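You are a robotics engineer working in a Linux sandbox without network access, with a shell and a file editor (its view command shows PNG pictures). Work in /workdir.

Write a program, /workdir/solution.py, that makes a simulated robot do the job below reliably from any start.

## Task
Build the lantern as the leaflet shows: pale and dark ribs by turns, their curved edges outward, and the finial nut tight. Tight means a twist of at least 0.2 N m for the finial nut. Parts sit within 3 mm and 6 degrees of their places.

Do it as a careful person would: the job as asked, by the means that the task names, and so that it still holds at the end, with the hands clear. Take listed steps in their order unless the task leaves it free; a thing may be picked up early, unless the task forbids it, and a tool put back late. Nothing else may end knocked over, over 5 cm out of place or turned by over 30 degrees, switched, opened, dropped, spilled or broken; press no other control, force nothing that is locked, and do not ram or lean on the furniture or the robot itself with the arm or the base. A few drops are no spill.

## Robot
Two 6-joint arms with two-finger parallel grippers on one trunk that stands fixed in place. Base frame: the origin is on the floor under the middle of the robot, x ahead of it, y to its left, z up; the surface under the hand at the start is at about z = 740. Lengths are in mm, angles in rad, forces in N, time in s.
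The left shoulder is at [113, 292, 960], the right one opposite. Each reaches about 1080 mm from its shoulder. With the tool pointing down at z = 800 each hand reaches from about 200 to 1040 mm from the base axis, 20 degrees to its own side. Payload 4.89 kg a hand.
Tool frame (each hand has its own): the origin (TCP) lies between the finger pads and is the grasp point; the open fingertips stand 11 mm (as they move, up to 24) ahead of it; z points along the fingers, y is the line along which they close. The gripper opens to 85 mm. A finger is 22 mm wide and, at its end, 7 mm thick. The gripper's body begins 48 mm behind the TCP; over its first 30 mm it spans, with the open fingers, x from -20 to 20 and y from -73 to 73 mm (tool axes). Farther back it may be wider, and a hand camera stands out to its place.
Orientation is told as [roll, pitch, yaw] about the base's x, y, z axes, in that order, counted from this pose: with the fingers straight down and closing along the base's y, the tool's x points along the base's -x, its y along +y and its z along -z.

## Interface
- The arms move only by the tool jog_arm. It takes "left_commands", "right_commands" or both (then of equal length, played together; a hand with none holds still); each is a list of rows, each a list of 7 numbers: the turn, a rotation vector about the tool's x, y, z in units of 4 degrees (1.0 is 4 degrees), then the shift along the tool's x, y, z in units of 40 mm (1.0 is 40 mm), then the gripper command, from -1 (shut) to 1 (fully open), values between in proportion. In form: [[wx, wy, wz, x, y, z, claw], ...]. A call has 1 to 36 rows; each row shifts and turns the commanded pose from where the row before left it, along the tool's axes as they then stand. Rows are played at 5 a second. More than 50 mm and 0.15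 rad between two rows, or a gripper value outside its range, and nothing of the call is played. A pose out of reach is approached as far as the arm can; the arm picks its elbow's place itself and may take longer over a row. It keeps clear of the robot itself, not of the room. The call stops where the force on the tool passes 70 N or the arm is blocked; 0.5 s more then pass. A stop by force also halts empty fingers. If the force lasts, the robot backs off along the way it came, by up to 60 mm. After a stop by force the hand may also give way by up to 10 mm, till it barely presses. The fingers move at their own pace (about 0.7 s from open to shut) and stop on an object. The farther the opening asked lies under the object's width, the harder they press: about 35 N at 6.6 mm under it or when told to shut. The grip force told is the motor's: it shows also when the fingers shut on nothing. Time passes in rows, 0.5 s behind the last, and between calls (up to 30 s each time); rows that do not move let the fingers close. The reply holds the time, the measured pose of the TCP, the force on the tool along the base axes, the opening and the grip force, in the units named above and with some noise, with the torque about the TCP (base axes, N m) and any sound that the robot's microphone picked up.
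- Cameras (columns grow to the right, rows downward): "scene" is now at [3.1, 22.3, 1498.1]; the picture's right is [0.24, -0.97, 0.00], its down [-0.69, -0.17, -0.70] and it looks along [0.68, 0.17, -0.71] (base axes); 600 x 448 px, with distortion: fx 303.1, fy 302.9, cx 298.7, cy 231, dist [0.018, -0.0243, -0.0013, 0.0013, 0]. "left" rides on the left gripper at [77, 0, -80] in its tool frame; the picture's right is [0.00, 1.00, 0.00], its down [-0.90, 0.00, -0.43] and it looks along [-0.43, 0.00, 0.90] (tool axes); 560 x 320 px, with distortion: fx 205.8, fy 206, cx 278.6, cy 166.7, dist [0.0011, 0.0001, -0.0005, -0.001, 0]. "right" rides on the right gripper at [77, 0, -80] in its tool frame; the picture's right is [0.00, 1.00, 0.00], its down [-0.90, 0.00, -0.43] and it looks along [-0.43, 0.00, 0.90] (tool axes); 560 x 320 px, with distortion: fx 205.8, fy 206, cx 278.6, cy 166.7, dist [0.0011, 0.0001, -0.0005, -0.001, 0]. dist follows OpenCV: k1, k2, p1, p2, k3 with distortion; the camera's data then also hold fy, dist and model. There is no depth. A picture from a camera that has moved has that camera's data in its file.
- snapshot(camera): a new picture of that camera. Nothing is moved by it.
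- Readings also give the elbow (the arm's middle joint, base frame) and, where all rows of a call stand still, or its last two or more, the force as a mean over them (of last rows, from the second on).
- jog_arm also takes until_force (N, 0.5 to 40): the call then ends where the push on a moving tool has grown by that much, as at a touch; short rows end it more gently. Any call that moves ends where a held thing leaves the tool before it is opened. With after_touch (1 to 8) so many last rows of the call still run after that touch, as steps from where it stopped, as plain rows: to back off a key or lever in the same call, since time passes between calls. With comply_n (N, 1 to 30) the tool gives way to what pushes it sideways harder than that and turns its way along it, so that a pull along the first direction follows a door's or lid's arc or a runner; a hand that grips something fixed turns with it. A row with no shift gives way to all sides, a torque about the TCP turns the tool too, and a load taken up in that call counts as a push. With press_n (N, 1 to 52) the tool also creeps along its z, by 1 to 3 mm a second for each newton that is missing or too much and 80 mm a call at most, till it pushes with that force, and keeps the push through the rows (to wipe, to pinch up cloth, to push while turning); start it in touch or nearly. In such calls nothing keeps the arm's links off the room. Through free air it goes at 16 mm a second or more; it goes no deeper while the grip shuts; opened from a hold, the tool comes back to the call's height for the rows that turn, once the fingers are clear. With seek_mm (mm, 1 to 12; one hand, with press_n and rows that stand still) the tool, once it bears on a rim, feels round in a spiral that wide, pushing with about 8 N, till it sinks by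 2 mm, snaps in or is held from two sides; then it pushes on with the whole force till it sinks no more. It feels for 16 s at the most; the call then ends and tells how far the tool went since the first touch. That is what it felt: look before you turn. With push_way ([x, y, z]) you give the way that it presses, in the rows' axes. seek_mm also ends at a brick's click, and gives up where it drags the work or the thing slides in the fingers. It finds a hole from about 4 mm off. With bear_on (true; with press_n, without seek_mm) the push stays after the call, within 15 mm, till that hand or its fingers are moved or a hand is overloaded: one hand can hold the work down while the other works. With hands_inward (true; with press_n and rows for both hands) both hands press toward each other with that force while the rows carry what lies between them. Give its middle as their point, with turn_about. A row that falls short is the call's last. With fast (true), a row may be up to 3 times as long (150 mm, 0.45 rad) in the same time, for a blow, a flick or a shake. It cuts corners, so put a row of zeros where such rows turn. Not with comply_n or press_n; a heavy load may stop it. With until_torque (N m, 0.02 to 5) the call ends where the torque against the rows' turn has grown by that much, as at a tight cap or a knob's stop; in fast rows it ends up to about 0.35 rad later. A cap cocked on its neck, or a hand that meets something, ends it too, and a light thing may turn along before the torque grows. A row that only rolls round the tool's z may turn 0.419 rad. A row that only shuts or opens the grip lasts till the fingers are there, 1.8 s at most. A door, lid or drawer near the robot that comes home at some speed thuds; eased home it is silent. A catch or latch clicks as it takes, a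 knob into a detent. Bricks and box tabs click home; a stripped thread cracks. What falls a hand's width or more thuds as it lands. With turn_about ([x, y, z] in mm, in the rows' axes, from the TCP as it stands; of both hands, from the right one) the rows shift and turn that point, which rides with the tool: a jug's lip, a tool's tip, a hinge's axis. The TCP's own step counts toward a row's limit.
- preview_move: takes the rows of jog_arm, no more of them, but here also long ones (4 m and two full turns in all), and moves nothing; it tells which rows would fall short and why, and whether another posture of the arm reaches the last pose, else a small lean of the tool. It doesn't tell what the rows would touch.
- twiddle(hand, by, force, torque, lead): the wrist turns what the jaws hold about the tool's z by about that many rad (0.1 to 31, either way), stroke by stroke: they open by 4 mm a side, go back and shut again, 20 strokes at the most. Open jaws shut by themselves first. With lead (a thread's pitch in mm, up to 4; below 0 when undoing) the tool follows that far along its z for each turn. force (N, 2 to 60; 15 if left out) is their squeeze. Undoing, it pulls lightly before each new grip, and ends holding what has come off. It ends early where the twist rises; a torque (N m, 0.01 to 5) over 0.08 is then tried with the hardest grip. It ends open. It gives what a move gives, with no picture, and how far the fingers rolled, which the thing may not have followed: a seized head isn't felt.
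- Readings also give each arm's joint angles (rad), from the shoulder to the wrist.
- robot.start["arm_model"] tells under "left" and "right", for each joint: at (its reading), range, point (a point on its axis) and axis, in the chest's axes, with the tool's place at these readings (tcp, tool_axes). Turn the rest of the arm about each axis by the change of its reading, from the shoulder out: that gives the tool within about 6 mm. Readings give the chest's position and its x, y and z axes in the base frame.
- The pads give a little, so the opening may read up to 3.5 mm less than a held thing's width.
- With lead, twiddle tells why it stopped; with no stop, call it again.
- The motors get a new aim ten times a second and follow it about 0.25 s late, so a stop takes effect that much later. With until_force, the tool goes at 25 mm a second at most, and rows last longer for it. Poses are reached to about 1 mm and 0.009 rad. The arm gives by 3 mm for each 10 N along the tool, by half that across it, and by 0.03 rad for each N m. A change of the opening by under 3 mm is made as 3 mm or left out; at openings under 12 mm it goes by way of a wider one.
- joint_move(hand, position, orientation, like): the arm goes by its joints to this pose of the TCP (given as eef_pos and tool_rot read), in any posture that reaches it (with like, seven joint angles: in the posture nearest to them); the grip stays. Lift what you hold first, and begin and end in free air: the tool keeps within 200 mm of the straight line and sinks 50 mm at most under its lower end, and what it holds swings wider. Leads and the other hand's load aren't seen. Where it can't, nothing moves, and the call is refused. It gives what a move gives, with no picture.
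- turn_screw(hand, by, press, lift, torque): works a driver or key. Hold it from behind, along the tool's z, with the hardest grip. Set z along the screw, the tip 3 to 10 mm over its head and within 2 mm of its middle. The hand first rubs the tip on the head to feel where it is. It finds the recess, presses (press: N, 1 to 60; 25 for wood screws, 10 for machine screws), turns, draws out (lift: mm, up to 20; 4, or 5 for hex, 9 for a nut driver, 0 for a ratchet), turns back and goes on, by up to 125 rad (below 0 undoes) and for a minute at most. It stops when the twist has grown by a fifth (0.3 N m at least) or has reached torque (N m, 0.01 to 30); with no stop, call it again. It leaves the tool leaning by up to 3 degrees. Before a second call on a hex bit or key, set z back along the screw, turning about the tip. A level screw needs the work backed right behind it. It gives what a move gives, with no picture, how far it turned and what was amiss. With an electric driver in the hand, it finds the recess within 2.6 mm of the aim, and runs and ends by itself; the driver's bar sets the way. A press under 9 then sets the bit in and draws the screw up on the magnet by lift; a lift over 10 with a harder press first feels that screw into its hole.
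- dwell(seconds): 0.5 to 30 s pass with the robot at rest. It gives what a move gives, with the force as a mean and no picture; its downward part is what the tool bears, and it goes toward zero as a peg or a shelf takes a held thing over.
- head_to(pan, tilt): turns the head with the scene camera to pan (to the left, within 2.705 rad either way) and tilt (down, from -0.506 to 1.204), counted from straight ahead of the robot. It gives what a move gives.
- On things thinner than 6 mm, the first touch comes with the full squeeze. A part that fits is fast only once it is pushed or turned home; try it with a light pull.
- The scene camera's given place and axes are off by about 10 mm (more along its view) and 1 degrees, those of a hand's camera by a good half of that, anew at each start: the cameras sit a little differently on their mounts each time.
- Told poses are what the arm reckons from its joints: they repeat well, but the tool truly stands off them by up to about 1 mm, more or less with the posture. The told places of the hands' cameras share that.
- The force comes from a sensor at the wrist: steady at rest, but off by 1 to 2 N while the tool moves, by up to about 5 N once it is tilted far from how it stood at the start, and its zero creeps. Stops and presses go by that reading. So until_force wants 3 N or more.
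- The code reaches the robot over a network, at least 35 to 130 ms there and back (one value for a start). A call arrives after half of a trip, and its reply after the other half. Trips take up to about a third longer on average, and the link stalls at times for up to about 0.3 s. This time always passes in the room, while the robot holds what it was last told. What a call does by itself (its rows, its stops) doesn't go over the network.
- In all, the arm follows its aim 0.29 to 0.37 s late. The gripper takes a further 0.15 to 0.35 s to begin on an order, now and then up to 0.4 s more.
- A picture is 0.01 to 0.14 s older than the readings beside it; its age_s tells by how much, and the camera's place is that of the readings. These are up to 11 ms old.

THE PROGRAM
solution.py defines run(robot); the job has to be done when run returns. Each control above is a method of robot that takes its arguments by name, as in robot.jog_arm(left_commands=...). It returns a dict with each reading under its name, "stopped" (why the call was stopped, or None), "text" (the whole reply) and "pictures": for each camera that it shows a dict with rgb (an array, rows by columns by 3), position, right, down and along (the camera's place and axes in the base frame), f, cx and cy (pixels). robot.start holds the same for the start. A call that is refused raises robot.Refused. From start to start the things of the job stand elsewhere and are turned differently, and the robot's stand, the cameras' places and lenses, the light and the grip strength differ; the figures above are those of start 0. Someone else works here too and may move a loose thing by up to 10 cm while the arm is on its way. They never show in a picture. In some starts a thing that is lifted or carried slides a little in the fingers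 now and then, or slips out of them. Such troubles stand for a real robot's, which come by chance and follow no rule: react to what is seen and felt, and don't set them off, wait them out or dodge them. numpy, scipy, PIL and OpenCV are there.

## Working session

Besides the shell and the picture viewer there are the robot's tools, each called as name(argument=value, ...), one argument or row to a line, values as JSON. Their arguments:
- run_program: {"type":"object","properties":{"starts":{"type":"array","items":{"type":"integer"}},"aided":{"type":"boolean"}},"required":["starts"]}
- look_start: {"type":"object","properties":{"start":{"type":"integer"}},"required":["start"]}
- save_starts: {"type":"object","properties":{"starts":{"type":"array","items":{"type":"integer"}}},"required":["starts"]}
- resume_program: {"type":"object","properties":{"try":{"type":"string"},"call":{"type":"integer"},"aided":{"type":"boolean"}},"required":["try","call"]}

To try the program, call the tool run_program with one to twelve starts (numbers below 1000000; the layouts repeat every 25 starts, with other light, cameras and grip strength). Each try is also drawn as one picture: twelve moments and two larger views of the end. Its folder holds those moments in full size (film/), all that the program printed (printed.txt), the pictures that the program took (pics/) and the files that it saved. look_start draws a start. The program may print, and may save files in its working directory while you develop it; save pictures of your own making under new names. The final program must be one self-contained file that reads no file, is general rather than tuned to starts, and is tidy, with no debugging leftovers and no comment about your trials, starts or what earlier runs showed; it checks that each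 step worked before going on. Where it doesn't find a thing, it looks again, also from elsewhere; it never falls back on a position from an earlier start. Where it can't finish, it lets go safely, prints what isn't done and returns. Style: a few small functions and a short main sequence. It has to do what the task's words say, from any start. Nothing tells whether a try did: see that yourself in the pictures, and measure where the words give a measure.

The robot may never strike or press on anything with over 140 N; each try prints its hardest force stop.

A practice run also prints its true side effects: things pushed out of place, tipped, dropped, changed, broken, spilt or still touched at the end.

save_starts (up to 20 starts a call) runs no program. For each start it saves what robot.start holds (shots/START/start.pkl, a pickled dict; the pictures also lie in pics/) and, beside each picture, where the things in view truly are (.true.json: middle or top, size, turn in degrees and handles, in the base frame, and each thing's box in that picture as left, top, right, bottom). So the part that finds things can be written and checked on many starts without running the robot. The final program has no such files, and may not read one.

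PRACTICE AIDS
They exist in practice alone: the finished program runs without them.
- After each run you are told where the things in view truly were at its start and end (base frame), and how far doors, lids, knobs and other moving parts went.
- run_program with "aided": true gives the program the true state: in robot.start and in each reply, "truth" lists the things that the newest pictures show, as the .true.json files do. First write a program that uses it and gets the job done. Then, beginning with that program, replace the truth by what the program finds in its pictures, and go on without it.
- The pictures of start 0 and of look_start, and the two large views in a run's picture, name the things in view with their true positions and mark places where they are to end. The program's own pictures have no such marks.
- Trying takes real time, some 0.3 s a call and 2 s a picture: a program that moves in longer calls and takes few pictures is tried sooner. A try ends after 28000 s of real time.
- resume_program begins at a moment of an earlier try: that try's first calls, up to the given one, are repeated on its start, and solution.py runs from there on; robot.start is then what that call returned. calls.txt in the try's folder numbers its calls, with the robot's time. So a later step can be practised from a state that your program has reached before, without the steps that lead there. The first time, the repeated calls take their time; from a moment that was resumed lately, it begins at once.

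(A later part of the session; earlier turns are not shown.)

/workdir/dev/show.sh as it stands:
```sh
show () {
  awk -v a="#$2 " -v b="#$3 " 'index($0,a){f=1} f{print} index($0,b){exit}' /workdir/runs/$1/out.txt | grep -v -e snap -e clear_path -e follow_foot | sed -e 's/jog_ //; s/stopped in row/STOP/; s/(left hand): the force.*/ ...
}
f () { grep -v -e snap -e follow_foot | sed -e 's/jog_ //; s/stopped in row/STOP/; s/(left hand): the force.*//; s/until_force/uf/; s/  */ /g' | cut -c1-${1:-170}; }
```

run_program(
  starts=[381,382,383,384,385,386,387,388,389,390,391,392],
  aided=true,
)

```text
start 381: the program ran to its end; ended at 1020 s after 393 calls; force stops 0; side effects: none; picture: runs/026_start381/film.png
truly, at the start (base frame, mm): battery puck middle [743.0, 476.0, 755.0], turned 113.0 degrees; lamp ring middle [491.0, 24.0, 752.0], turned -144.0 degrees; tube shade middle [1055.0, 269.0, 769.0], turned -134.0 degrees; pale rib middle [879.0, 505.0, 813.0], turned 45.0 degrees; dark rib middle [549.0, 104.0, 813.0], turned -135.0 degrees; pale rib middle [584.0, 68.0, 813.0], turned -135.0 degrees; dark rib middle [915.0, 469.0, 813.0], turned 45.0 degrees; pale rib middle [985.0, 398.0, 813.0], turned 45.0 degrees; dark rib middle [514.0, 139.0, 813.0], turned -135.0 degrees; pale rib middle [620.0, 33.0, 813.0], turned -135.0 degrees; dark rib middle [950.0, 434.0, 813.0], turned 45.0 degrees; slotted crown middle [738.0, 74.0, 760.0], turned 126.0 degrees; lantern roof middle [919.0, 351.0, 761.0], turned -120.0 degrees; finial nut middle [502.0, 206.0, 762.0], turned -90.0 degrees; address label middle [525.0, -108.0, 815.0], turned -135.0 degrees; label feeder middle [559.0, -142.0, 777.0], turned -135.0 degrees
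truly, at the end (base frame, mm): tube shade middle [729.0, 289.0, 825.0], turned -52.0 degrees; pale rib middle [728.0, 343.0, 823.0], turned 90.0 degrees; dark rib middle [690.0, 327.0, 823.0], turned 135.0 degrees; pale rib middle [728.0, 236.0, 823.0], turned -90.0 degrees; dark rib middle [766.0, 251.0, 823.0], turned -44.0 degrees; dark rib middle [690.0, 251.0, 823.0], turned -135.0 degrees; pale rib middle [674.0, 289.0, 823.0], turned -180.0 degrees; slotted crown middle [728.0, 289.0, 886.0], turned 135.0 degrees; lantern roof middle [728.0, 289.0, 907.0], turned -121.0 degrees; finial nut middle [728.0, 289.0, 930.0], turned -150.0 degrees; lantern foot middle [728.0, 289.0, 840.0], turned -135.0 degrees; lantern kit board middle [753.0, 265.0, 753.0], turned -135.0 degrees; address label middle [525.0, -108.0, 815.0], turned -135.0 degrees; label feeder middle [559.0, -142.0, 777.0], turned -135.0 degrees
The dark rib: it slipped out of the fingers.
The nut: it slipped out of the fingers.
The lantern is built and its nut is tight.
t 1019.8 calls 391

start 382: the program ran to its end; ended at 921 s after 365 calls; force stops 0; side effects: none; picture: runs/026_start382/film.png
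truly, at the start (base frame, mm): battery puck middle [869.0, 333.0, 758.0], turned -17.0 degrees; lamp ring middle [536.0, 188.0, 753.0], turned -173.0 degrees; tube shade middle [930.0, 265.0, 799.0], turned -135.0 degrees; pale rib middle [915.0, 469.0, 813.0], turned 45.0 degrees; dark rib middle [584.0, 68.0, 813.0], turned -135.0 degrees; pale rib middle [620.0, 33.0, 813.0], turned -135.0 degrees; dark rib middle [950.0, 434.0, 813.0], turned 45.0 degrees; pale rib middle [1021.0, 363.0, 813.0], turned 45.0 degrees; dark rib middle [549.0, 104.0, 813.0], turned -135.0 degrees; pale rib middle [655.0, -2.0, 813.0], turned -135.0 degrees; dark rib middle [985.0, 398.0, 813.0], turned 45.0 degrees; slotted crown middle [884.0, 109.0, 758.0], turned 31.0 degrees; lantern roof middle [1055.0, 274.0, 757.0], turned -103.0 degrees; finial nut middle [657.0, 165.0, 762.0], turned 105.0 degrees; address label middle [561.0, -144.0, 815.0], turned -135.0 degrees; label feeder middle [595.0, -177.0, 777.0], turned -135.0 degrees
truly, at the end (base frame, mm): tube shade middle [763.0, 255.0, 825.0], turned -166.0 degrees; pale rib middle [763.0, 309.0, 823.0], turned 91.0 degrees; dark rib middle [726.0, 217.0, 823.0], turned -134.0 degrees; pale rib middle [764.0, 202.0, 823.0], turned -89.0 degrees; dark rib middle [802.0, 218.0, 823.0], turned -44.0 degrees; pale rib middle [817.0, 256.0, 823.0], turned 1.0 degrees; dark rib middle [725.0, 292.0, 823.0], turned 136.0 degrees; pale rib middle [710.0, 254.0, 823.0], turned -179.0 degrees; dark rib middle [801.0, 294.0, 823.0], turned 46.0 degrees; slotted crown middle [764.0, 255.0, 886.0], turned 46.0 degrees; lantern roof middle [764.0, 255.0, 907.0], turned -96.0 degrees; finial nut middle [764.0, 255.0, 930.0],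 turned 93.0 degrees; lantern foot middle [764.0, 255.0, 840.0], turned -134.0 degrees; lantern kit board middle [788.0, 230.0, 753.0], turned -135.0 degrees; address label middle [561.0, -144.0, 815.0], turned -135.0 degrees; label feeder middle [595.0, -177.0, 777.0], turned -135.0 degrees
The ring: it slipped out of the fingers.
The shade: it slipped out of the fingers.
The dark rib: it slipped out of the fingers.
The lantern is built and its nut is tight.
t 921.0 calls 363

start 383: the program ran to its end; ended at 908 s after 350 calls; force stops 0; side effects: none; picture: runs/026_start383/film.png
truly, at the start (base frame, mm): battery puck middle [883.0, 432.0, 758.0], turned 130.0 degrees; lamp ring middle [723.0, 517.0, 753.0], turned 134.0 degrees; tube shade middle [1093.0, 415.0, 789.0], turned -167.0 degrees; pale rib middle [879.0, 575.0, 813.0], turned 45.0 degrees; dark rib middle [549.0, 174.0, 813.0], turned -135.0 degrees; pale rib middle [584.0, 139.0, 813.0], turned -135.0 degrees; dark rib middle [915.0, 540.0, 813.0], turned 45.0 degrees; pale rib middle [985.0, 469.0, 813.0], turned 45.0 degrees; dark rib middle [514.0, 210.0, 813.0], turned -135.0 degrees; pale rib middle [620.0, 104.0, 813.0], turned -135.0 degrees; dark rib middle [950.0, 505.0, 813.0], turned 45.0 degrees; slotted crown middle [784.0, 163.0, 759.0], turned -47.0 degrees; lantern roof middle [921.0, 329.0, 761.0], turned 91.0 degrees; finial nut middle [606.0, 293.0, 762.0], turned -101.0 degrees; address label middle [525.0, -37.0, 815.0], turned -135.0 degrees; label feeder middle [559.0, -71.0, 777.0], turned -135.0 degrees
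truly, at the end (base frame, mm): tube shade middle [728.0, 361.0, 825.0], turned 14.0 degrees; pale rib middle [728.0, 414.0, 823.0], turned 90.0 degrees; dark rib middle [690.0, 323.0, 823.0], turned -135.0 degrees; pale rib middle [727.0, 307.0, 823.0], turned -90.0 degrees; dark rib middle [765.0, 323.0, 823.0], turned -45.0 degrees; dark rib middle [690.0, 399.0, 823.0], turned 135.0 degrees; pale rib middle [674.0, 361.0, 823.0], turned -180.0 degrees; dark rib middle [766.0, 398.0, 823.0], turned 45.0 degrees; slotted crown middle [727.0, 360.0, 886.0], turned 0.0 degrees; lantern roof middle [728.0, 361.0, 907.0], turned 80.0 degrees; finial nut middle [727.0, 361.0, 930.0], turned -122.0 degrees; lantern foot middle [728.0, 361.0, 840.0], turned -135.0 degrees; lantern kit board middle [753.0, 336.0, 753.0], turned -135.0 degrees
The shade: it slipped out of the fingers.
The crown: it slipped out of the fingers.
The lantern is built and its nut is tight.
t 908.3 calls 348

start 384: the program ran to its end; ended at 509 s after 235 calls; force stops 0; side effects: none; picture: runs/026_start384/film.png
truly, at the start (base frame, mm): battery puck middle [881.0, 407.0, 758.0], turned -27.0 degrees; lamp ring middle [660.0, 164.0, 756.0], turned 102.0 degrees; tube shade middle [1045.0, 366.0, 799.0], turned 50.0 degrees; pale rib middle [879.0, 505.0, 813.0], turned 45.0 degrees; dark rib middle [549.0, 104.0, 813.0], turned -135.0 degrees; pale rib middle [584.0, 68.0, 813.0], turned -135.0 degrees; dark rib middle [915.0, 469.0, 813.0], turned 45.0 degrees; pale rib middle [985.0, 398.0, 813.0], turned 45.0 degrees; dark rib middle [514.0, 139.0, 813.0], turned -135.0 degrees; pale rib middle [620.0, 33.0, 813.0], turned -135.0 degrees; dark rib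 middle [950.0, 434.0, 813.0], turned 45.0 degrees; slotted crown middle [779.0, 88.0, 760.0], turned -41.0 degrees; lantern roof middle [851.0, 247.0, 761.0], turned 113.0 degrees; finial nut middle [511.0, 216.0, 762.0], turned -99.0 degrees; address label middle [525.0, -108.0, 815.0], turned -135.0 degrees; label feeder middle [559.0, -142.0, 777.0], turned -135.0 degrees
truly, at the end (base frame, mm): battery puck middle [728.0, 290.0, 784.0], turned -24.0 degrees; tube shade middle [1045.0, 366.0, 799.0], turned 50.0 degrees; dark rib middle [549.0, 103.0, 813.0], turned -135.0 degrees; pale rib middle [584.0, 68.0, 813.0], turned -135.0 degrees; dark rib middle [914.0, 469.0, 813.0], turned 45.0 degrees; pale rib middle [985.0, 398.0, 813.0], turned 45.0 degrees; dark rib middle [513.0, 139.0, 813.0], turned -135.0 degrees; pale rib middle [620.0, 33.0, 813.0], turned -135.0 degrees; dark rib middle [950.0, 434.0, 813.0], turned 45.0 degrees; slotted crown middle [779.0, 88.0, 760.0], turned -41.0 degrees; lantern roof middle [850.0, 247.0, 761.0], turned 113.0 degrees; finial nut middle [510.0, 216.0, 762.0], turned -99.0 degrees; lantern leaflet middle [935.0, -37.0, 873.0], turned -134.0 degrees; lantern kit board middle [753.0, 265.0, 753.0], turned -135.0 degrees; lantern foot middle [728.0, 290.0, 840.0], turned -135.0 degrees; address label middle [525.0, -108.0, 815.0], turned -135.0 degrees
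The ring: it slipped out of the fingers.
The ring: there is no way to grip it.
The ring: there is no way to grip it.
The ring: there is no way to grip it.
The ring: there is no way to grip it.
The ring: there is no way to grip it.
The ring: there is no way to grip it.
The ring: there is no way to grip it.
The ring: there is no way to grip it.
The ring: there is no way to grip it.
The ring: there is no way to grip it.
The ring: there is no way to grip it.
The ring: there is no way to grip it.
The ring: there is no way to grip it.
The ring: there is no way to grip it.
The ring: there is no way to grip it.
Stopped: the ring doesn't get to its place. Not mounted: ring, shade, pale rib, pale rib, pale rib, pale rib, dark rib, dark rib, dark rib, dark rib, crown, roof, nut.
t 508.5 calls 234

start 385: the program ran to its end; ended at 1146 s after 443 calls; force stops 0; side effects: none; picture: runs/026_start385/film.png
truly, at the start (base frame, mm): battery puck middle [715.0, 449.0, 754.0], turned 168.0 degrees; lamp ring middle [639.0, 185.0, 756.0], turned 145.0 degrees; tube shade middle [884.0, 320.0, 799.0], turned 90.0 degrees; pale rib middle [879.0, 505.0, 813.0], turned 45.0 degrees; dark rib middle [549.0, 104.0, 813.0], turned -135.0 degrees; pale rib middle [584.0, 68.0, 813.0], turned -135.0 degrees; dark rib middle [915.0, 469.0, 813.0], turned 45.0 degrees; pale rib middle [985.0, 398.0, 813.0], turned 45.0 degrees; dark rib middle [514.0, 139.0, 813.0], turned -135.0 degrees; pale rib middle [620.0, 33.0, 813.0], turned -135.0 degrees; dark rib middle [950.0, 434.0, 813.0], turned 45.0 degrees; slotted crown middle [767.0, 89.0, 760.0], turned -157.0 degrees; lantern roof middle [1019.0, 274.0, 751.0], turned -37.0 degrees; finial nut middle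 [555.0, 262.0, 762.0], turned -81.0 degrees; address label middle [525.0, -108.0, 815.0], turned -135.0 degrees; label feeder middle [559.0, -142.0, 777.0], turned -135.0 degrees
truly, at the end (base frame, mm): tube shade middle [727.0, 290.0, 825.0], turned 86.0 degrees; pale rib middle [729.0, 343.0, 823.0], turned 88.0 degrees; dark rib middle [689.0, 252.0, 823.0], turned -136.0 degrees; pale rib middle [727.0, 236.0, 823.0], turned -91.0 degrees; dark rib middle [765.0, 251.0, 823.0], turned -46.0 degrees; dark rib middle [691.0, 328.0, 823.0], turned 134.0 degrees; pale rib middle [674.0, 291.0, 823.0], turned 179.0 degrees; dark rib middle [766.0, 327.0, 823.0], turned 43.0 degrees; slotted crown middle [728.0, 289.0, 886.0], turned -136.0 degrees; lantern roof middle [728.0, 289.0, 907.0], turned -39.0 degrees; finial nut middle [728.0, 290.0, 930.0], turned -92.0 degrees; lantern foot middle [728.0, 290.0, 840.0], turned -136.0 degrees; lantern kit board middle [753.0, 265.0, 753.0], turned -135.0 degrees; address label middle [525.0, -108.0, 815.0], turned -135.0 degrees; label feeder middle [559.0, -142.0, 777.0], turned -135.0 degrees
The shade: it slipped out of the fingers.
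The dark rib: it slipped out of the fingers.
The dark rib: the fingers didn't shut on it.
The dark rib: the right hand was held up.
The lantern is built and its nut is tight.
t 1146.1 calls 441

start 386: the program ran to its end; ended at 1103 s after 429 calls; force stops 0; side effects: none; picture: runs/026_start386/film.png
truly, at the start (base frame, mm): battery puck middle [806.0, 529.0, 758.0], turned -115.0 degrees; lamp ring middle [486.0, 130.0, 756.0], turned 85.0 degrees; tube shade middle [919.0, 337.0, 799.0], turned -43.0 degrees; pale rib middle [879.0, 575.0, 813.0], turned 45.0 degrees; dark rib middle [549.0, 174.0, 813.0], turned -135.0 degrees; pale rib middle [584.0, 139.0, 813.0], turned -135.0 degrees; dark rib middle [915.0, 540.0, 813.0], turned 45.0 degrees; pale rib middle [985.0, 469.0, 813.0], turned 45.0 degrees; dark rib middle [514.0, 210.0, 813.0], turned -135.0 degrees; pale rib middle [620.0, 104.0, 813.0], turned -135.0 degrees; dark rib middle [950.0, 505.0, 813.0], turned 45.0 degrees; slotted crown middle [709.0, 204.0, 760.0], turned -135.0 degrees; lantern roof middle [876.0, 186.0, 751.0], turned -80.0 degrees; finial nut middle [479.0, 279.0, 754.0], turned 72.0 degrees; address label middle [525.0, -37.0, 815.0], turned -135.0 degrees; label feeder middle [559.0, -71.0, 777.0], turned -135.0 degrees
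truly, at the end (base frame, mm): tube shade middle [729.0, 359.0, 825.0], turned -132.0 degrees; pale rib middle [727.0, 307.0, 823.0], turned -91.0 degrees; dark rib middle [689.0, 323.0, 823.0], turned -136.0 degrees; pale rib middle [728.0, 414.0, 823.0], turned 89.0 degrees; dark rib middle [765.0, 322.0, 823.0], turned -45.0 degrees; pale rib middle [781.0, 360.0, 823.0], turned -1.0 degrees; dark rib middle [690.0, 398.0, 823.0], turned 134.0 degrees; pale rib middle [674.0, 361.0, 823.0], turned 179.0 degrees; dark rib middle [766.0, 398.0, 823.0], turned 45.0 degrees; slotted crown middle [728.0, 360.0, 886.0], turned -136.0 degrees; lantern roof middle [727.0, 361.0, 907.0], turned -89.0 degrees; finial nut middle [728.0, 360.0, 930.0], turned 91.0 degrees; lantern foot middle [728.0, 360.0, 840.0], turned -136.0 degrees; lantern kit board middle [753.0, 336.0, 753.0], turned -135.0 degrees
The shade: it slipped out of the fingers.
The pale rib: it slipped out of the fingers.
The lantern is built and its nut is tight.
t 1103.4 calls 427

start 387: the program ran to its end; ended at 725 s after 339 calls; force stops 0; side effects: none; picture: runs/026_start387/film.png
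truly, at the start (base frame, mm): battery puck middle [986.0, 494.0, 758.0], turned 92.0 degrees; lamp ring middle [835.0, 343.0, 756.0], turned -43.0 degrees; tube shade middle [797.0, 47.0, 789.0], turned -140.0 degrees; pale rib middle [879.0, 505.0, 813.0], turned 45.0 degrees; dark rib middle [549.0, 104.0, 813.0], turned -135.0 degrees; pale rib middle [584.0, 68.0, 813.0], turned -135.0 degrees; dark rib middle [915.0, 469.0, 813.0], turned 45.0 degrees; pale rib middle [985.0, 398.0, 813.0], turned 45.0 degrees; dark rib middle [514.0, 139.0, 813.0], turned -135.0 degrees; pale rib middle [620.0, 33.0, 813.0], turned -135.0 degrees; dark rib middle [950.0, 434.0, 813.0], turned 45.0 degrees; slotted crown middle [709.0, 133.0, 760.0], turned -135.0 degrees; lantern roof middle [926.0, 310.0, 761.0], turned 28.0 degrees; finial nut middle [598.0, 239.0, 762.0], turned -17.0 degrees; address label middle [525.0, -108.0, 815.0], turned -135.0 degrees; label feeder middle [559.0, -142.0, 777.0], turned -135.0 degrees
truly, at the end (base frame, mm): battery puck middle [729.0, 290.0, 784.0], turned 45.0 degrees; lamp ring middle [728.0, 290.0, 799.0], turned 33.0 degrees; tube shade middle [929.0, 89.0, 769.0], turned -47.0 degrees; pale rib middle [879.0, 505.0, 813.0], turned 45.0 degrees; dark rib middle [549.0, 104.0, 813.0], turned -135.0 degrees; pale rib middle [584.0, 68.0, 813.0], turned -135.0 degrees; dark rib middle [915.0, 469.0, 813.0], turned 45.0 degrees; pale rib middle [985.0, 398.0, 813.0], turned 45.0 degrees; dark rib middle [514.0, 139.0, 813.0], turned -135.0 degrees; pale rib middle [620.0, 33.0, 813.0], turned -135.0 degrees; dark rib middle [950.0, 434.0, 813.0], turned 45.0 degrees; slotted crown middle [709.0, 133.0, 760.0], turned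 -135.0 degrees; lantern roof middle [926.0, 310.0, 761.0], turned 28.0 degrees; finial nut middle [598.0, 239.0, 762.0], turned -17.0 degrees; lantern leaflet middle [920.0, -80.0, 873.0], turned -137.0 degrees; lantern foot middle [728.0, 290.0, 840.0], turned -135.0 degrees
The shade: it slipped out of the fingers.
The shade: it is not to be seen.
The shade: there is no way to grip it.
The shade: there is no way to grip it.
The shade: there is no way to grip it.
The shade: there is no way to grip it.
The shade: there is no way to grip it.
The shade: there is no way to grip it.
The shade: there is no way to grip it.
The shade: there is no way to grip it.
The shade: there is no way to grip it.
The shade: there is no way to grip it.
The shade: there is no way to grip it.
The shade: there is no way to grip it.
Stopped: the shade doesn't get to its place. Not mounted: shade, pale rib, pale rib, pale rib, pale rib, dark rib, dark rib, dark rib, dark rib, crown, roof, nut.
t 724.9 calls 338

start 388: the program ran to its end; ended at 1383 s after 543 calls; force stops 0; side effects: none; picture: runs/026_start388/film.png
truly, at the start (base frame, mm): battery puck middle [663.0, 395.0, 755.0], turned -180.0 degrees; lamp ring middle [468.0, 124.0, 752.0], turned -22.0 degrees; tube shade middle [1041.0, 373.0, 799.0], turned 145.0 degrees; pale rib middle [915.0, 540.0, 813.0], turned 45.0 degrees; dark rib middle [584.0, 139.0, 813.0], turned -135.0 degrees; pale rib middle [620.0, 104.0, 813.0], turned -135.0 degrees; dark rib middle [950.0, 505.0, 813.0], turned 45.0 degrees; pale rib middle [1021.0, 434.0, 813.0], turned 45.0 degrees; dark rib middle [549.0, 174.0, 813.0], turned -135.0 degrees; pale rib middle [655.0, 68.0, 813.0], turned -135.0 degrees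; dark rib middle [985.0, 469.0, 813.0], turned 45.0 degrees; slotted crown middle [713.0, -12.0, 757.0], turned 52.0 degrees; lantern roof middle [948.0, 217.0, 751.0], turned 24.0 degrees; finial nut middle [588.0, 292.0, 762.0], turned 48.0 degrees; address label middle [561.0, -73.0, 815.0], turned -135.0 degrees; label feeder middle [595.0, -107.0, 777.0], turned -135.0 degrees
truly, at the end (base frame, mm): tube shade middle [765.0, 326.0, 825.0], turned 35.0 degrees; pale rib middle [764.0, 378.0, 823.0], turned 90.0 degrees; dark rib middle [726.0, 287.0, 823.0], turned -135.0 degrees; pale rib middle [764.0, 271.0, 823.0], turned -90.0 degrees; dark rib middle [727.0, 363.0, 823.0], turned 135.0 degrees; pale rib middle [818.0, 324.0, 823.0], turned 0.0 degrees; dark rib middle [802.0, 287.0, 823.0], turned -45.0 degrees; pale rib middle [711.0, 325.0, 823.0], turned 180.0 degrees; dark rib middle [802.0, 362.0, 823.0], turned 45.0 degrees; slotted crown middle [764.0, 325.0, 886.0], turned 90.0 degrees; lantern roof middle [764.0, 324.0, 907.0], turned 67.0 degrees; finial nut middle [764.0, 325.0, 930.0], turned 131.0 degrees; lantern foot middle [764.0, 325.0, 840.0], turned -135.0 degrees; lantern kit board middle [788.0, 301.0, 753.0], turned -135.0 degrees
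The puck: it slipped out of the fingers.
The dark rib: it slipped out of the fingers.
The nut: it slipped out of the fingers.
The nut: the fingers met something on their way to it.
The lantern is built and its nut is tight.
t 1382.6 calls 541

start 389: the program ran to its end; ended at 1501 s after 558 calls; force stops 0; side effects: none; picture: runs/026_start389/film.png
truly, at the start (base frame, mm): battery puck middle [758.0, 619.0, 757.0], turned 61.0 degrees; lamp ring middle [815.0, 471.0, 756.0], turned -153.0 degrees; tube shade middle [927.0, 348.0, 795.0], turned 167.0 degrees; pale rib middle [844.0, 611.0, 813.0], turned 45.0 degrees; dark rib middle [514.0, 210.0, 813.0], turned -135.0 degrees; pale rib middle [549.0, 174.0, 813.0], turned -135.0 degrees; dark rib middle [879.0, 575.0, 813.0], turned 45.0 degrees; pale rib middle [950.0, 505.0, 813.0], turned 45.0 degrees; dark rib middle [478.0, 245.0, 813.0], turned -135.0 degrees; pale rib middle [584.0, 139.0, 813.0], turned -135.0 degrees; dark rib middle [915.0, 540.0, 813.0], turned 45.0 degrees; slotted crown middle [673.0, 239.0, 760.0], turned -135.0 degrees; lantern roof middle [855.0, 255.0, 751.0], turned -165.0 degrees; finial nut middle [556.0, 320.0, 762.0], turned 104.0 degrees; address label middle [490.0, -2.0, 815.0], turned -135.0 degrees; label feeder middle [524.0, -36.0, 777.0], turned -135.0 degrees
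truly, at the end (base frame, mm): tube shade middle [694.0, 396.0, 825.0], turned -126.0 degrees; dark rib middle [656.0, 357.0, 823.0], turned -134.0 degrees; pale rib middle [692.0, 449.0, 823.0], turned 91.0 degrees; dark rib middle [731.0, 359.0, 823.0], turned -44.0 degrees; pale rib middle [694.0, 342.0, 823.0], turned -88.0 degrees; dark rib middle [655.0, 433.0, 823.0], turned 136.0 degrees; pale rib middle [639.0, 395.0, 823.0], turned -179.0 degrees; dark rib middle [730.0, 434.0, 823.0], turned 46.0 degrees; slotted crown middle [693.0, 396.0, 886.0], turned -134.0 degrees; lantern roof middle [693.0, 396.0, 907.0], turned -157.0 degrees; finial nut middle [693.0, 396.0, 930.0], turned 89.0 degrees; lantern foot middle [693.0, 396.0, 840.0], turned -134.0 degrees; lantern kit board middle [718.0, 371.0, 753.0], turned -135.0 degrees
The puck: it slipped out of the fingers.
The pale rib: it slipped out of the fingers.
The pale rib: it slipped out of the fingers.
The pale rib: the right hand was held up.
The dark rib: it slipped out of the fingers.
The nut: it isn't where it was seen.
The lantern is built and its nut is tight.
t 1500.6 calls 556

start 390: the program ran to its end; ended at 1054 s after 417 calls; force stops 0; side effects: none; picture: runs/026_start390/film.png
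truly, at the start (base frame, mm): battery puck middle [825.0, 457.0, 758.0], turned -80.0 degrees; lamp ring middle [638.0, 157.0, 756.0], turned -57.0 degrees; tube shade middle [992.0, 227.0, 789.0], turned 72.0 degrees; pale rib middle [879.0, 505.0, 813.0], turned 45.0 degrees; dark rib middle [549.0, 104.0, 813.0], turned -135.0 degrees; pale rib middle [584.0, 68.0, 813.0], turned -135.0 degrees; dark rib middle [915.0, 469.0, 813.0], turned 45.0 degrees; pale rib middle [985.0, 398.0, 813.0], turned 45.0 degrees; dark rib middle [514.0, 139.0, 813.0], turned -135.0 degrees; pale rib middle [620.0, 33.0, 813.0], turned -135.0 degrees; dark rib middle [950.0, 434.0, 813.0], turned 45.0 degrees; slotted crown middle [747.0, 71.0, 760.0], turned 148.0 degrees; lantern roof middle [861.0, 238.0, 761.0], turned 101.0 degrees; finial nut middle [550.0, 221.0, 762.0], turned -144.0 degrees; address label middle [525.0, -108.0, 815.0], turned -135.0 degrees; label feeder middle [559.0, -142.0, 777.0], turned -135.0 degrees
truly, at the end (base frame, mm): tube shade middle [729.0, 289.0, 825.0], turned 69.0 degrees; pale rib middle [729.0, 237.0, 823.0], turned -89.0 degrees; dark rib middle [691.0, 252.0, 823.0], turned -133.0 degrees; pale rib middle [726.0, 344.0, 823.0], turned 92.0 degrees; dark rib middle [767.0, 254.0, 823.0], turned -44.0 degrees; pale rib middle [781.0, 292.0, 823.0], turned 1.0 degrees; dark rib middle [689.0, 327.0, 823.0], turned 137.0 degrees; pale rib middle [674.0, 289.0, 823.0], turned -178.0 degrees; slotted crown middle [728.0, 291.0, 886.0], turned -178.0 degrees; lantern roof middle [728.0, 291.0, 907.0], turned 80.0 degrees; finial nut middle [728.0, 291.0, 930.0], turned -174.0 degrees; lantern foot middle [728.0, 291.0, 840.0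], turned -134.0 degrees; lantern kit board middle [753.0, 265.0, 753.0], turned -135.0 degrees; address label middle [525.0, -108.0, 815.0], turned -135.0 degrees; label feeder middle [559.0, -142.0, 777.0], turned -135.0 degrees
The ring: it slipped out of the fingers.
The pale rib: it slipped out of the fingers.
The roof: it slipped out of the fingers.
The lantern is built and its nut is tight.
t 1053.7 calls 415

start 391: the program ran to its end; ended at 973 s after 380 calls; force stops 0; side effects: none; picture: runs/026_start391/film.png
truly, at the start (base frame, mm): battery puck middle [689.0, 420.0, 755.0], turned -53.0 degrees; lamp ring middle [667.0, 179.0, 756.0], turned -163.0 degrees; tube shade middle [996.0, 253.0, 789.0], turned 95.0 degrees; pale rib middle [879.0, 505.0, 813.0], turned 45.0 degrees; dark rib middle [549.0, 104.0, 813.0], turned -135.0 degrees; pale rib middle [584.0, 68.0, 813.0], turned -135.0 degrees; dark rib middle [915.0, 469.0, 813.0], turned 45.0 degrees; pale rib middle [985.0, 398.0, 813.0], turned 45.0 degrees; dark rib middle [514.0, 139.0, 813.0], turned -135.0 degrees; pale rib middle [620.0, 33.0, 813.0], turned -135.0 degrees; dark rib middle [950.0, 434.0, 813.0], turned 45.0 degrees; slotted crown middle [778.0, 99.0, 760.0], turned -103.0 degrees; lantern roof middle [875.0, 235.0, 761.0], turned -28.0 degrees; finial nut middle [573.0, 156.0, 762.0], turned -120.0 degrees; address label middle [525.0, -108.0, 815.0], turned -135.0 degrees; label feeder middle [559.0, -142.0, 777.0], turned -135.0 degrees
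truly, at the end (base frame, mm): tube shade middle [729.0, 291.0, 825.0], turned 77.0 degrees; pale rib middle [729.0, 343.0, 823.0], turned 90.0 degrees; dark rib middle [691.0, 252.0, 823.0], turned -135.0 degrees; pale rib middle [729.0, 236.0, 823.0], turned -90.0 degrees; dark rib middle [767.0, 251.0, 823.0], turned -45.0 degrees; pale rib middle [782.0, 289.0, 823.0], turned -1.0 degrees; dark rib middle [691.0, 327.0, 823.0], turned 134.0 degrees; pale rib middle [676.0, 290.0, 823.0], turned 179.0 degrees; slotted crown middle [729.0, 289.0, 886.0], turned -90.0 degrees; lantern roof middle [729.0, 289.0, 907.0], turned -72.0 degrees; finial nut middle [729.0, 289.0, 930.0], turned -142.0 degrees; lantern foot middle [729.0, 289.0, 840.0], turned -135.0 degrees; lantern kit board middle [753.0, 265.0, 753.0], turned -135.0 degrees; address label middle [525.0, -108.0, 815.0], turned -135.0 degrees; label feeder middle [559.0, -142.0, 777.0], turned -135.0 degrees
The dark rib: it slipped out of the fingers.
The roof: it slipped out of the fingers.
The lantern is built and its nut is tight.
t 972.8 calls 378

start 392: the program ran to its end; ended at 1315 s after 504 calls; force stops 0; side effects: none; picture: runs/026_start392/film.png
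truly, at the start (base frame, mm): battery puck middle [793.0, 477.0, 758.0], turned 95.0 degrees; lamp ring middle [716.0, 430.0, 755.0], turned 129.0 degrees; tube shade middle [904.0, 322.0, 799.0], turned -123.0 degrees; pale rib middle [879.0, 505.0, 813.0], turned 45.0 degrees; dark rib middle [549.0, 104.0, 813.0], turned -135.0 degrees; pale rib middle [584.0, 68.0, 813.0], turned -135.0 degrees; dark rib middle [915.0, 469.0, 813.0], turned 45.0 degrees; pale rib middle [985.0, 398.0, 813.0], turned 45.0 degrees; dark rib middle [514.0, 139.0, 813.0], turned -135.0 degrees; pale rib middle [620.0, 33.0, 813.0], turned -135.0 degrees; dark rib middle [950.0, 434.0, 813.0], turned 45.0 degrees; slotted crown middle [709.0, 133.0, 760.0], turned -135.0 degrees; lantern roof middle [923.0, 206.0, 757.0], turned 124.0 degrees; finial nut middle [592.0, 231.0, 762.0], turned 100.0 degrees; address label middle [525.0, -108.0, 815.0], turned -135.0 degrees; label feeder middle [559.0, -142.0, 777.0], turned -135.0 degrees
truly, at the end (base frame, mm): tube shade middle [727.0, 291.0, 825.0], turned -114.0 degrees; pale rib middle [729.0, 344.0, 823.0], turned 90.0 degrees; dark rib middle [690.0, 253.0, 823.0], turned -136.0 degrees; pale rib middle [728.0, 237.0, 823.0], turned -91.0 degrees; dark rib middle [766.0, 252.0, 823.0], turned -46.0 degrees; dark rib middle [691.0, 329.0, 823.0], turned 135.0 degrees; pale rib middle [675.0, 291.0, 823.0], turned 180.0 degrees; dark rib middle [766.0, 328.0, 823.0], turned 45.0 degrees; slotted crown middle [728.0, 291.0, 886.0], turned -136.0 degrees; lantern roof middle [728.0, 290.0, 907.0], turned 165.0 degrees; finial nut middle [728.0, 291.0, 930.0], turned 81.0 degrees; lantern foot middle [728.0, 291.0, 840.0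], turned -135.0 degrees; lantern kit board middle [753.0, 265.0, 753.0], turned -135.0 degrees; address label middle [525.0, -108.0, 815.0], turned -135.0 degrees; label feeder middle [559.0, -142.0, 777.0], turned -135.0 degrees
The ring: it slipped out of the fingers.
The ring: there is no way to grip it.
The ring: there is no way to grip it.
The ring: there is no way to grip it.
The ring: there is no way to grip it.
The ring: there is no way to grip it.
The ring: there is no clear way for the hand.
The pale rib: it slipped out of the fingers.
The lantern is built and its nut is tight.
t 1315.2 calls 502
```

```bash
cd /workdir && . dev/show.sh && for r in 384 387 392; do echo == $r; awk '/INJECT drop/{f=1} f' runs/026_start$r/out.txt | f 150 | grep -e INJECT -e recognise -e seek_out -e plan_ -e PRINT -e look_closer | uniq | head -24 ; done
```

```text
== 384
 INJECT drop at row 11 of 13
PRINT The ring: it slipped out of the fingers.
 recognise (0.1s) ring 0.12 [729.3 290.7 795.4] tilt 0.0 x 0 ERR [-423.7 246.7 40.4] true tilt 90 yaw -131.0
 seek_out (0.5s) ring 0.48 [853.4 253.1 750.1] tilt 149.5 x 88 ERR [-296.6 208.8 -16.1] true tilt 90 yaw -131.0
 recognise (0.0s) ring 0.14 [853.4 253.1 750.1] tilt 149.5 x 88 ERR [-296.6 208.8 -16.1] true tilt 90 yaw -131.0
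 seek_out (15.4s) dark rib 0.29 [520.1 142.6 750.6] tilt 1.7 x -136 ERR [ 2.9 0.3 -0.5] true tilt 0 yaw -135.0
 seek_out (2.2s) ring 0.45 [881.6 51.2 750.6] tilt 50.5 x 56 ERR [-268. 4.1 -6.6] true tilt 90 yaw -131.0
 recognise (0.2s) ring 0.47 [886.8 27.6 748.2] tilt 141.5 x -145 ERR [-269.1 -14. -17.5] true tilt 90 yaw -131.0
 recognise (0.4s) ring 0.42 [878.9 29.8 738.4] tilt 39.5 x -146 ERR [-271.3 -16.8 -17.9] true tilt 90 yaw -131.0
 look_closer (0.6s) ring [878.9 29.8 738.4] tilt 39.5 x -146 ERR [-271.3 -16.8 -17.9] true tilt 90 yaw -131.0
 plan_seating (0.2s) None
 plan_seating (0.4s) lean 30 width 42 open 62 at [889.9 15.8 762.5] tilt 146.6 x 5
 plan_regrip (0.6s) None
 plan_handover (0.3s) None
 plan_push (3.9s) None
PRINT The ring: there is no way to grip it.
 recognise (0.0s) ring 0.30 [878.9 29.8 738.4] tilt 39.5 x -146 ERR [-271.3 -16.8 -17.9] true tilt 90 yaw -131.0
 seek_out (0.7s) ring 0.44 [891.1 45.5 754. ] tilt 143.8 x -168 ERR [-264.4 4. -11.9] true tilt 90 yaw -131.0
 recognise (0.2s) ring 0.47 [894.2 48.6 737.4] tilt 47.9 x -162 ERR [-255.7 1.4 -19.6] true tilt 90 yaw -131.0
 recognise (0.4s) ring 0.44 [895.4 50.2 737.9] tilt 46.6 x -164 ERR [-254.7 2.9 -19. ] true tilt 90 yaw -131.0
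 look_closer (0.7s) ring [895.4 50.2 737.9] tilt 46.6 x -164 ERR [-254.7 2.9 -19. ] true tilt 90 yaw -131.0
 plan_seating (0.1s) None
 plan_seating (0.4s) lean 30 width 42 open 62 at [907.2 34. 760.3] tilt 151.3 x -14
 plan_regrip (0.5s) None
== 387
 INJECT drop at row 4 of 16
PRINT The shade: it slipped out of the fingers.
 recognise (0.0s) shade 0.09 [784.3 81. 854.5] tilt 179.6 x 12 ERR [-49. 54.3 9.5] true tilt 42 yaw -140.0
 seek_out (0.6s) shade 0.41 [854.5 3.8 834. ] tilt 138.6 x -148 ERR [-4.2 -3.4 1.2] true tilt 42 yaw -140.0
 recognise (0.0s) shade 0.28 [854.5 3.8 834. ] tilt 138.6 x -148 ERR [-4.2 -3.4 1.2] true tilt 42 yaw -140.0
 seek_out (2.7s) shade 0.40 [1334.5 588.9 759. ] tilt 83.7 x -53 ERR [463. 532.1 -31.7] true tilt 42 yaw -140.0
 seek_out (2.4s) shade 0.41 [1346.4 611.5 784. ] tilt 101.4 x -32 ERR [479.6 550.4 -21.7] true tilt 42 yaw -140.0
PRINT The shade: it is not to be seen.
 recognise (0.0s) shade 0.12 [784.3 81. 854.5] tilt 179.6 x 12 ERR [-49. 54.3 9.5] true tilt 42 yaw -140.0
 seek_out (0.7s) shade 0.33 [870.7 6.4 820.3] tilt 138.0 x -109 ERR [ 11.5 -1. -12.2] true tilt 42 yaw -140.0
 recognise (0.0s) shade 0.33 [870.7 6.4 820.3] tilt 138.0 x -109 ERR [ 11.5 -1. -12.2] true tilt 42 yaw -140.0
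 seek_out (2.3s) shade 0.44 [1140.5 757.6 819.8] tilt 129.6 x -50 ERR [279.1 705.7 -7.5] true tilt 42 yaw -140.0
 recognise (0.0s) shade 0.24 [1140.5 757.6 819.8] tilt 129.6 x -50 ERR [279.1 705.7 -7.5] true tilt 42 yaw -140.0
 seek_out (1.3s) shade 0.35 [860.8 10.1 831. ] tilt 138.1 x -61 ERR [ 0.6 1.3 -1.5] true tilt 42 yaw -140.0
 recognise (0.2s) shade 0.41 [857.5 4.3 830.2] tilt 136.0 x -129 ERR [-3.2 -2.9 -1. ] true tilt 42 yaw -140.0
 recognise (0.1s) shade 0.31 [857.5 4.3 830.2] tilt 136.0 x -129 ERR [-3.2 -2.9 -1. ] true tilt 42 yaw -140.0
 look_closer (0.3s) shade [857.5 4.3 830.2] tilt 136.0 x -129 ERR [-3.2 -2.9 -1. ] true tilt 42 yaw -140.0
 plan_seating (0.1s) None
 plan_seating (0.1s) lean 30 width 59 open 79 at [806.6 42.9 764. ] tilt 49.2 x 29
 plan_regrip (0.2s) None
 plan_handover (0.2s) None
 plan_push (1.6s) [768.6 40.2 814. ] tilt 130.0 x -150 to [823.6 40.2 814. ]
 recognise (0.0s) shade 0.23 [884.5 5.3 830.2] tilt 136.0 x -129 ERR [-39.2 -70.9 26. ] true tilt 90 yaw -44.0
 seek_out (0.7s) shade 0.49 [928.6 131.2 766.9] tilt 89.3 x -45 ERR [-2. 0.4 -1.5] true tilt 90 yaw -44.0
== 392
 INJECT drop at row 20 of 24
PRINT The ring: it slipped out of the fingers.
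 recognise (0.1s) ring 0.12 [727.8 290.2 793.9] tilt 0.2 x 45 ERR [-213.2 -65.8 43.9] true tilt 180 yaw -147.0
 seek_out (0.6s) ring 0.47 [936.9 351. 764.5] tilt 149.7 x 168 ERR [-2.3 -2.6 3.3] true tilt 180 yaw -147.0
 recognise (0.0s) ring 0.86 [940.8 355.3 762.3] tilt 180.0 x 167 ERR [-0.2 -0.7 0.3] true tilt 180 yaw -147.0
 recognise (0.1s) ring 0.88 [940.9 355.3 762.3] tilt 180.0 x 162 ERR [-0.1 -0.7 0.3] true tilt 180 yaw -147.0
 look_closer (0.3s) ring [940.9 355.3 762.3] tilt 180.0 x 162 ERR [-0.1 -0.7 0.3] true tilt 180 yaw -147.0
 plan_seating (0.0s) None
 plan_seating (0.8s) lean 40 width 42 open 62 at [947.1 351.2 733.1] tilt 40.0 x -33
 plan_regrip (0.8s) None
 plan_handover (0.9s) None
 plan_push (0.9s) [898.9 375.2 775.3] tilt 130.0 x -120 to [949.7 354.2 775.3]
 recognise (0.1s) ring 0.85 [947. 352.7 761.6] tilt 180.0 x 154 ERR [ 0. -0.3 -0.4] true tilt 180 yaw -148.0
 recognise (0.1s) ring 0.88 [946.9 352.7 762.1] tilt 180.0 x 136 ERR [-0.1 -0.3 0.1] true tilt 180 yaw -148.0
 look_closer (0.3s) ring [946.9 352.7 762.1] tilt 180.0 x 136 ERR [-0.1 -0.3 0.1] true tilt 180 yaw -148.0
 plan_seating (0.0s) None
 plan_seating (0.8s) lean 40 width 42 open 62 at [950.7 346.3 733. ] tilt 40.0 x -59
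 plan_regrip (0.8s) None
 plan_handover (0.8s) None
 plan_push (1.6s) None
PRINT The ring: there is no way to grip it.
 recognise (0.0s) ring 0.86 [946.7 352.9 762.8] tilt 180.0 x 141 ERR [-0.3 -0.1 0.8] true tilt 180 yaw -148.0
 recognise (0.1s) ring 0.88 [946.8 352.6 762.4] tilt 180.0 x 124 ERR [-0.2 -0.4 0.4] true tilt 180 yaw -148.0
 look_closer (0.3s) ring [946.8 352.6 762.4] tilt 180.0 x 124 ERR [-0.2 -0.4 0.4] true tilt 180 yaw -148.0
```

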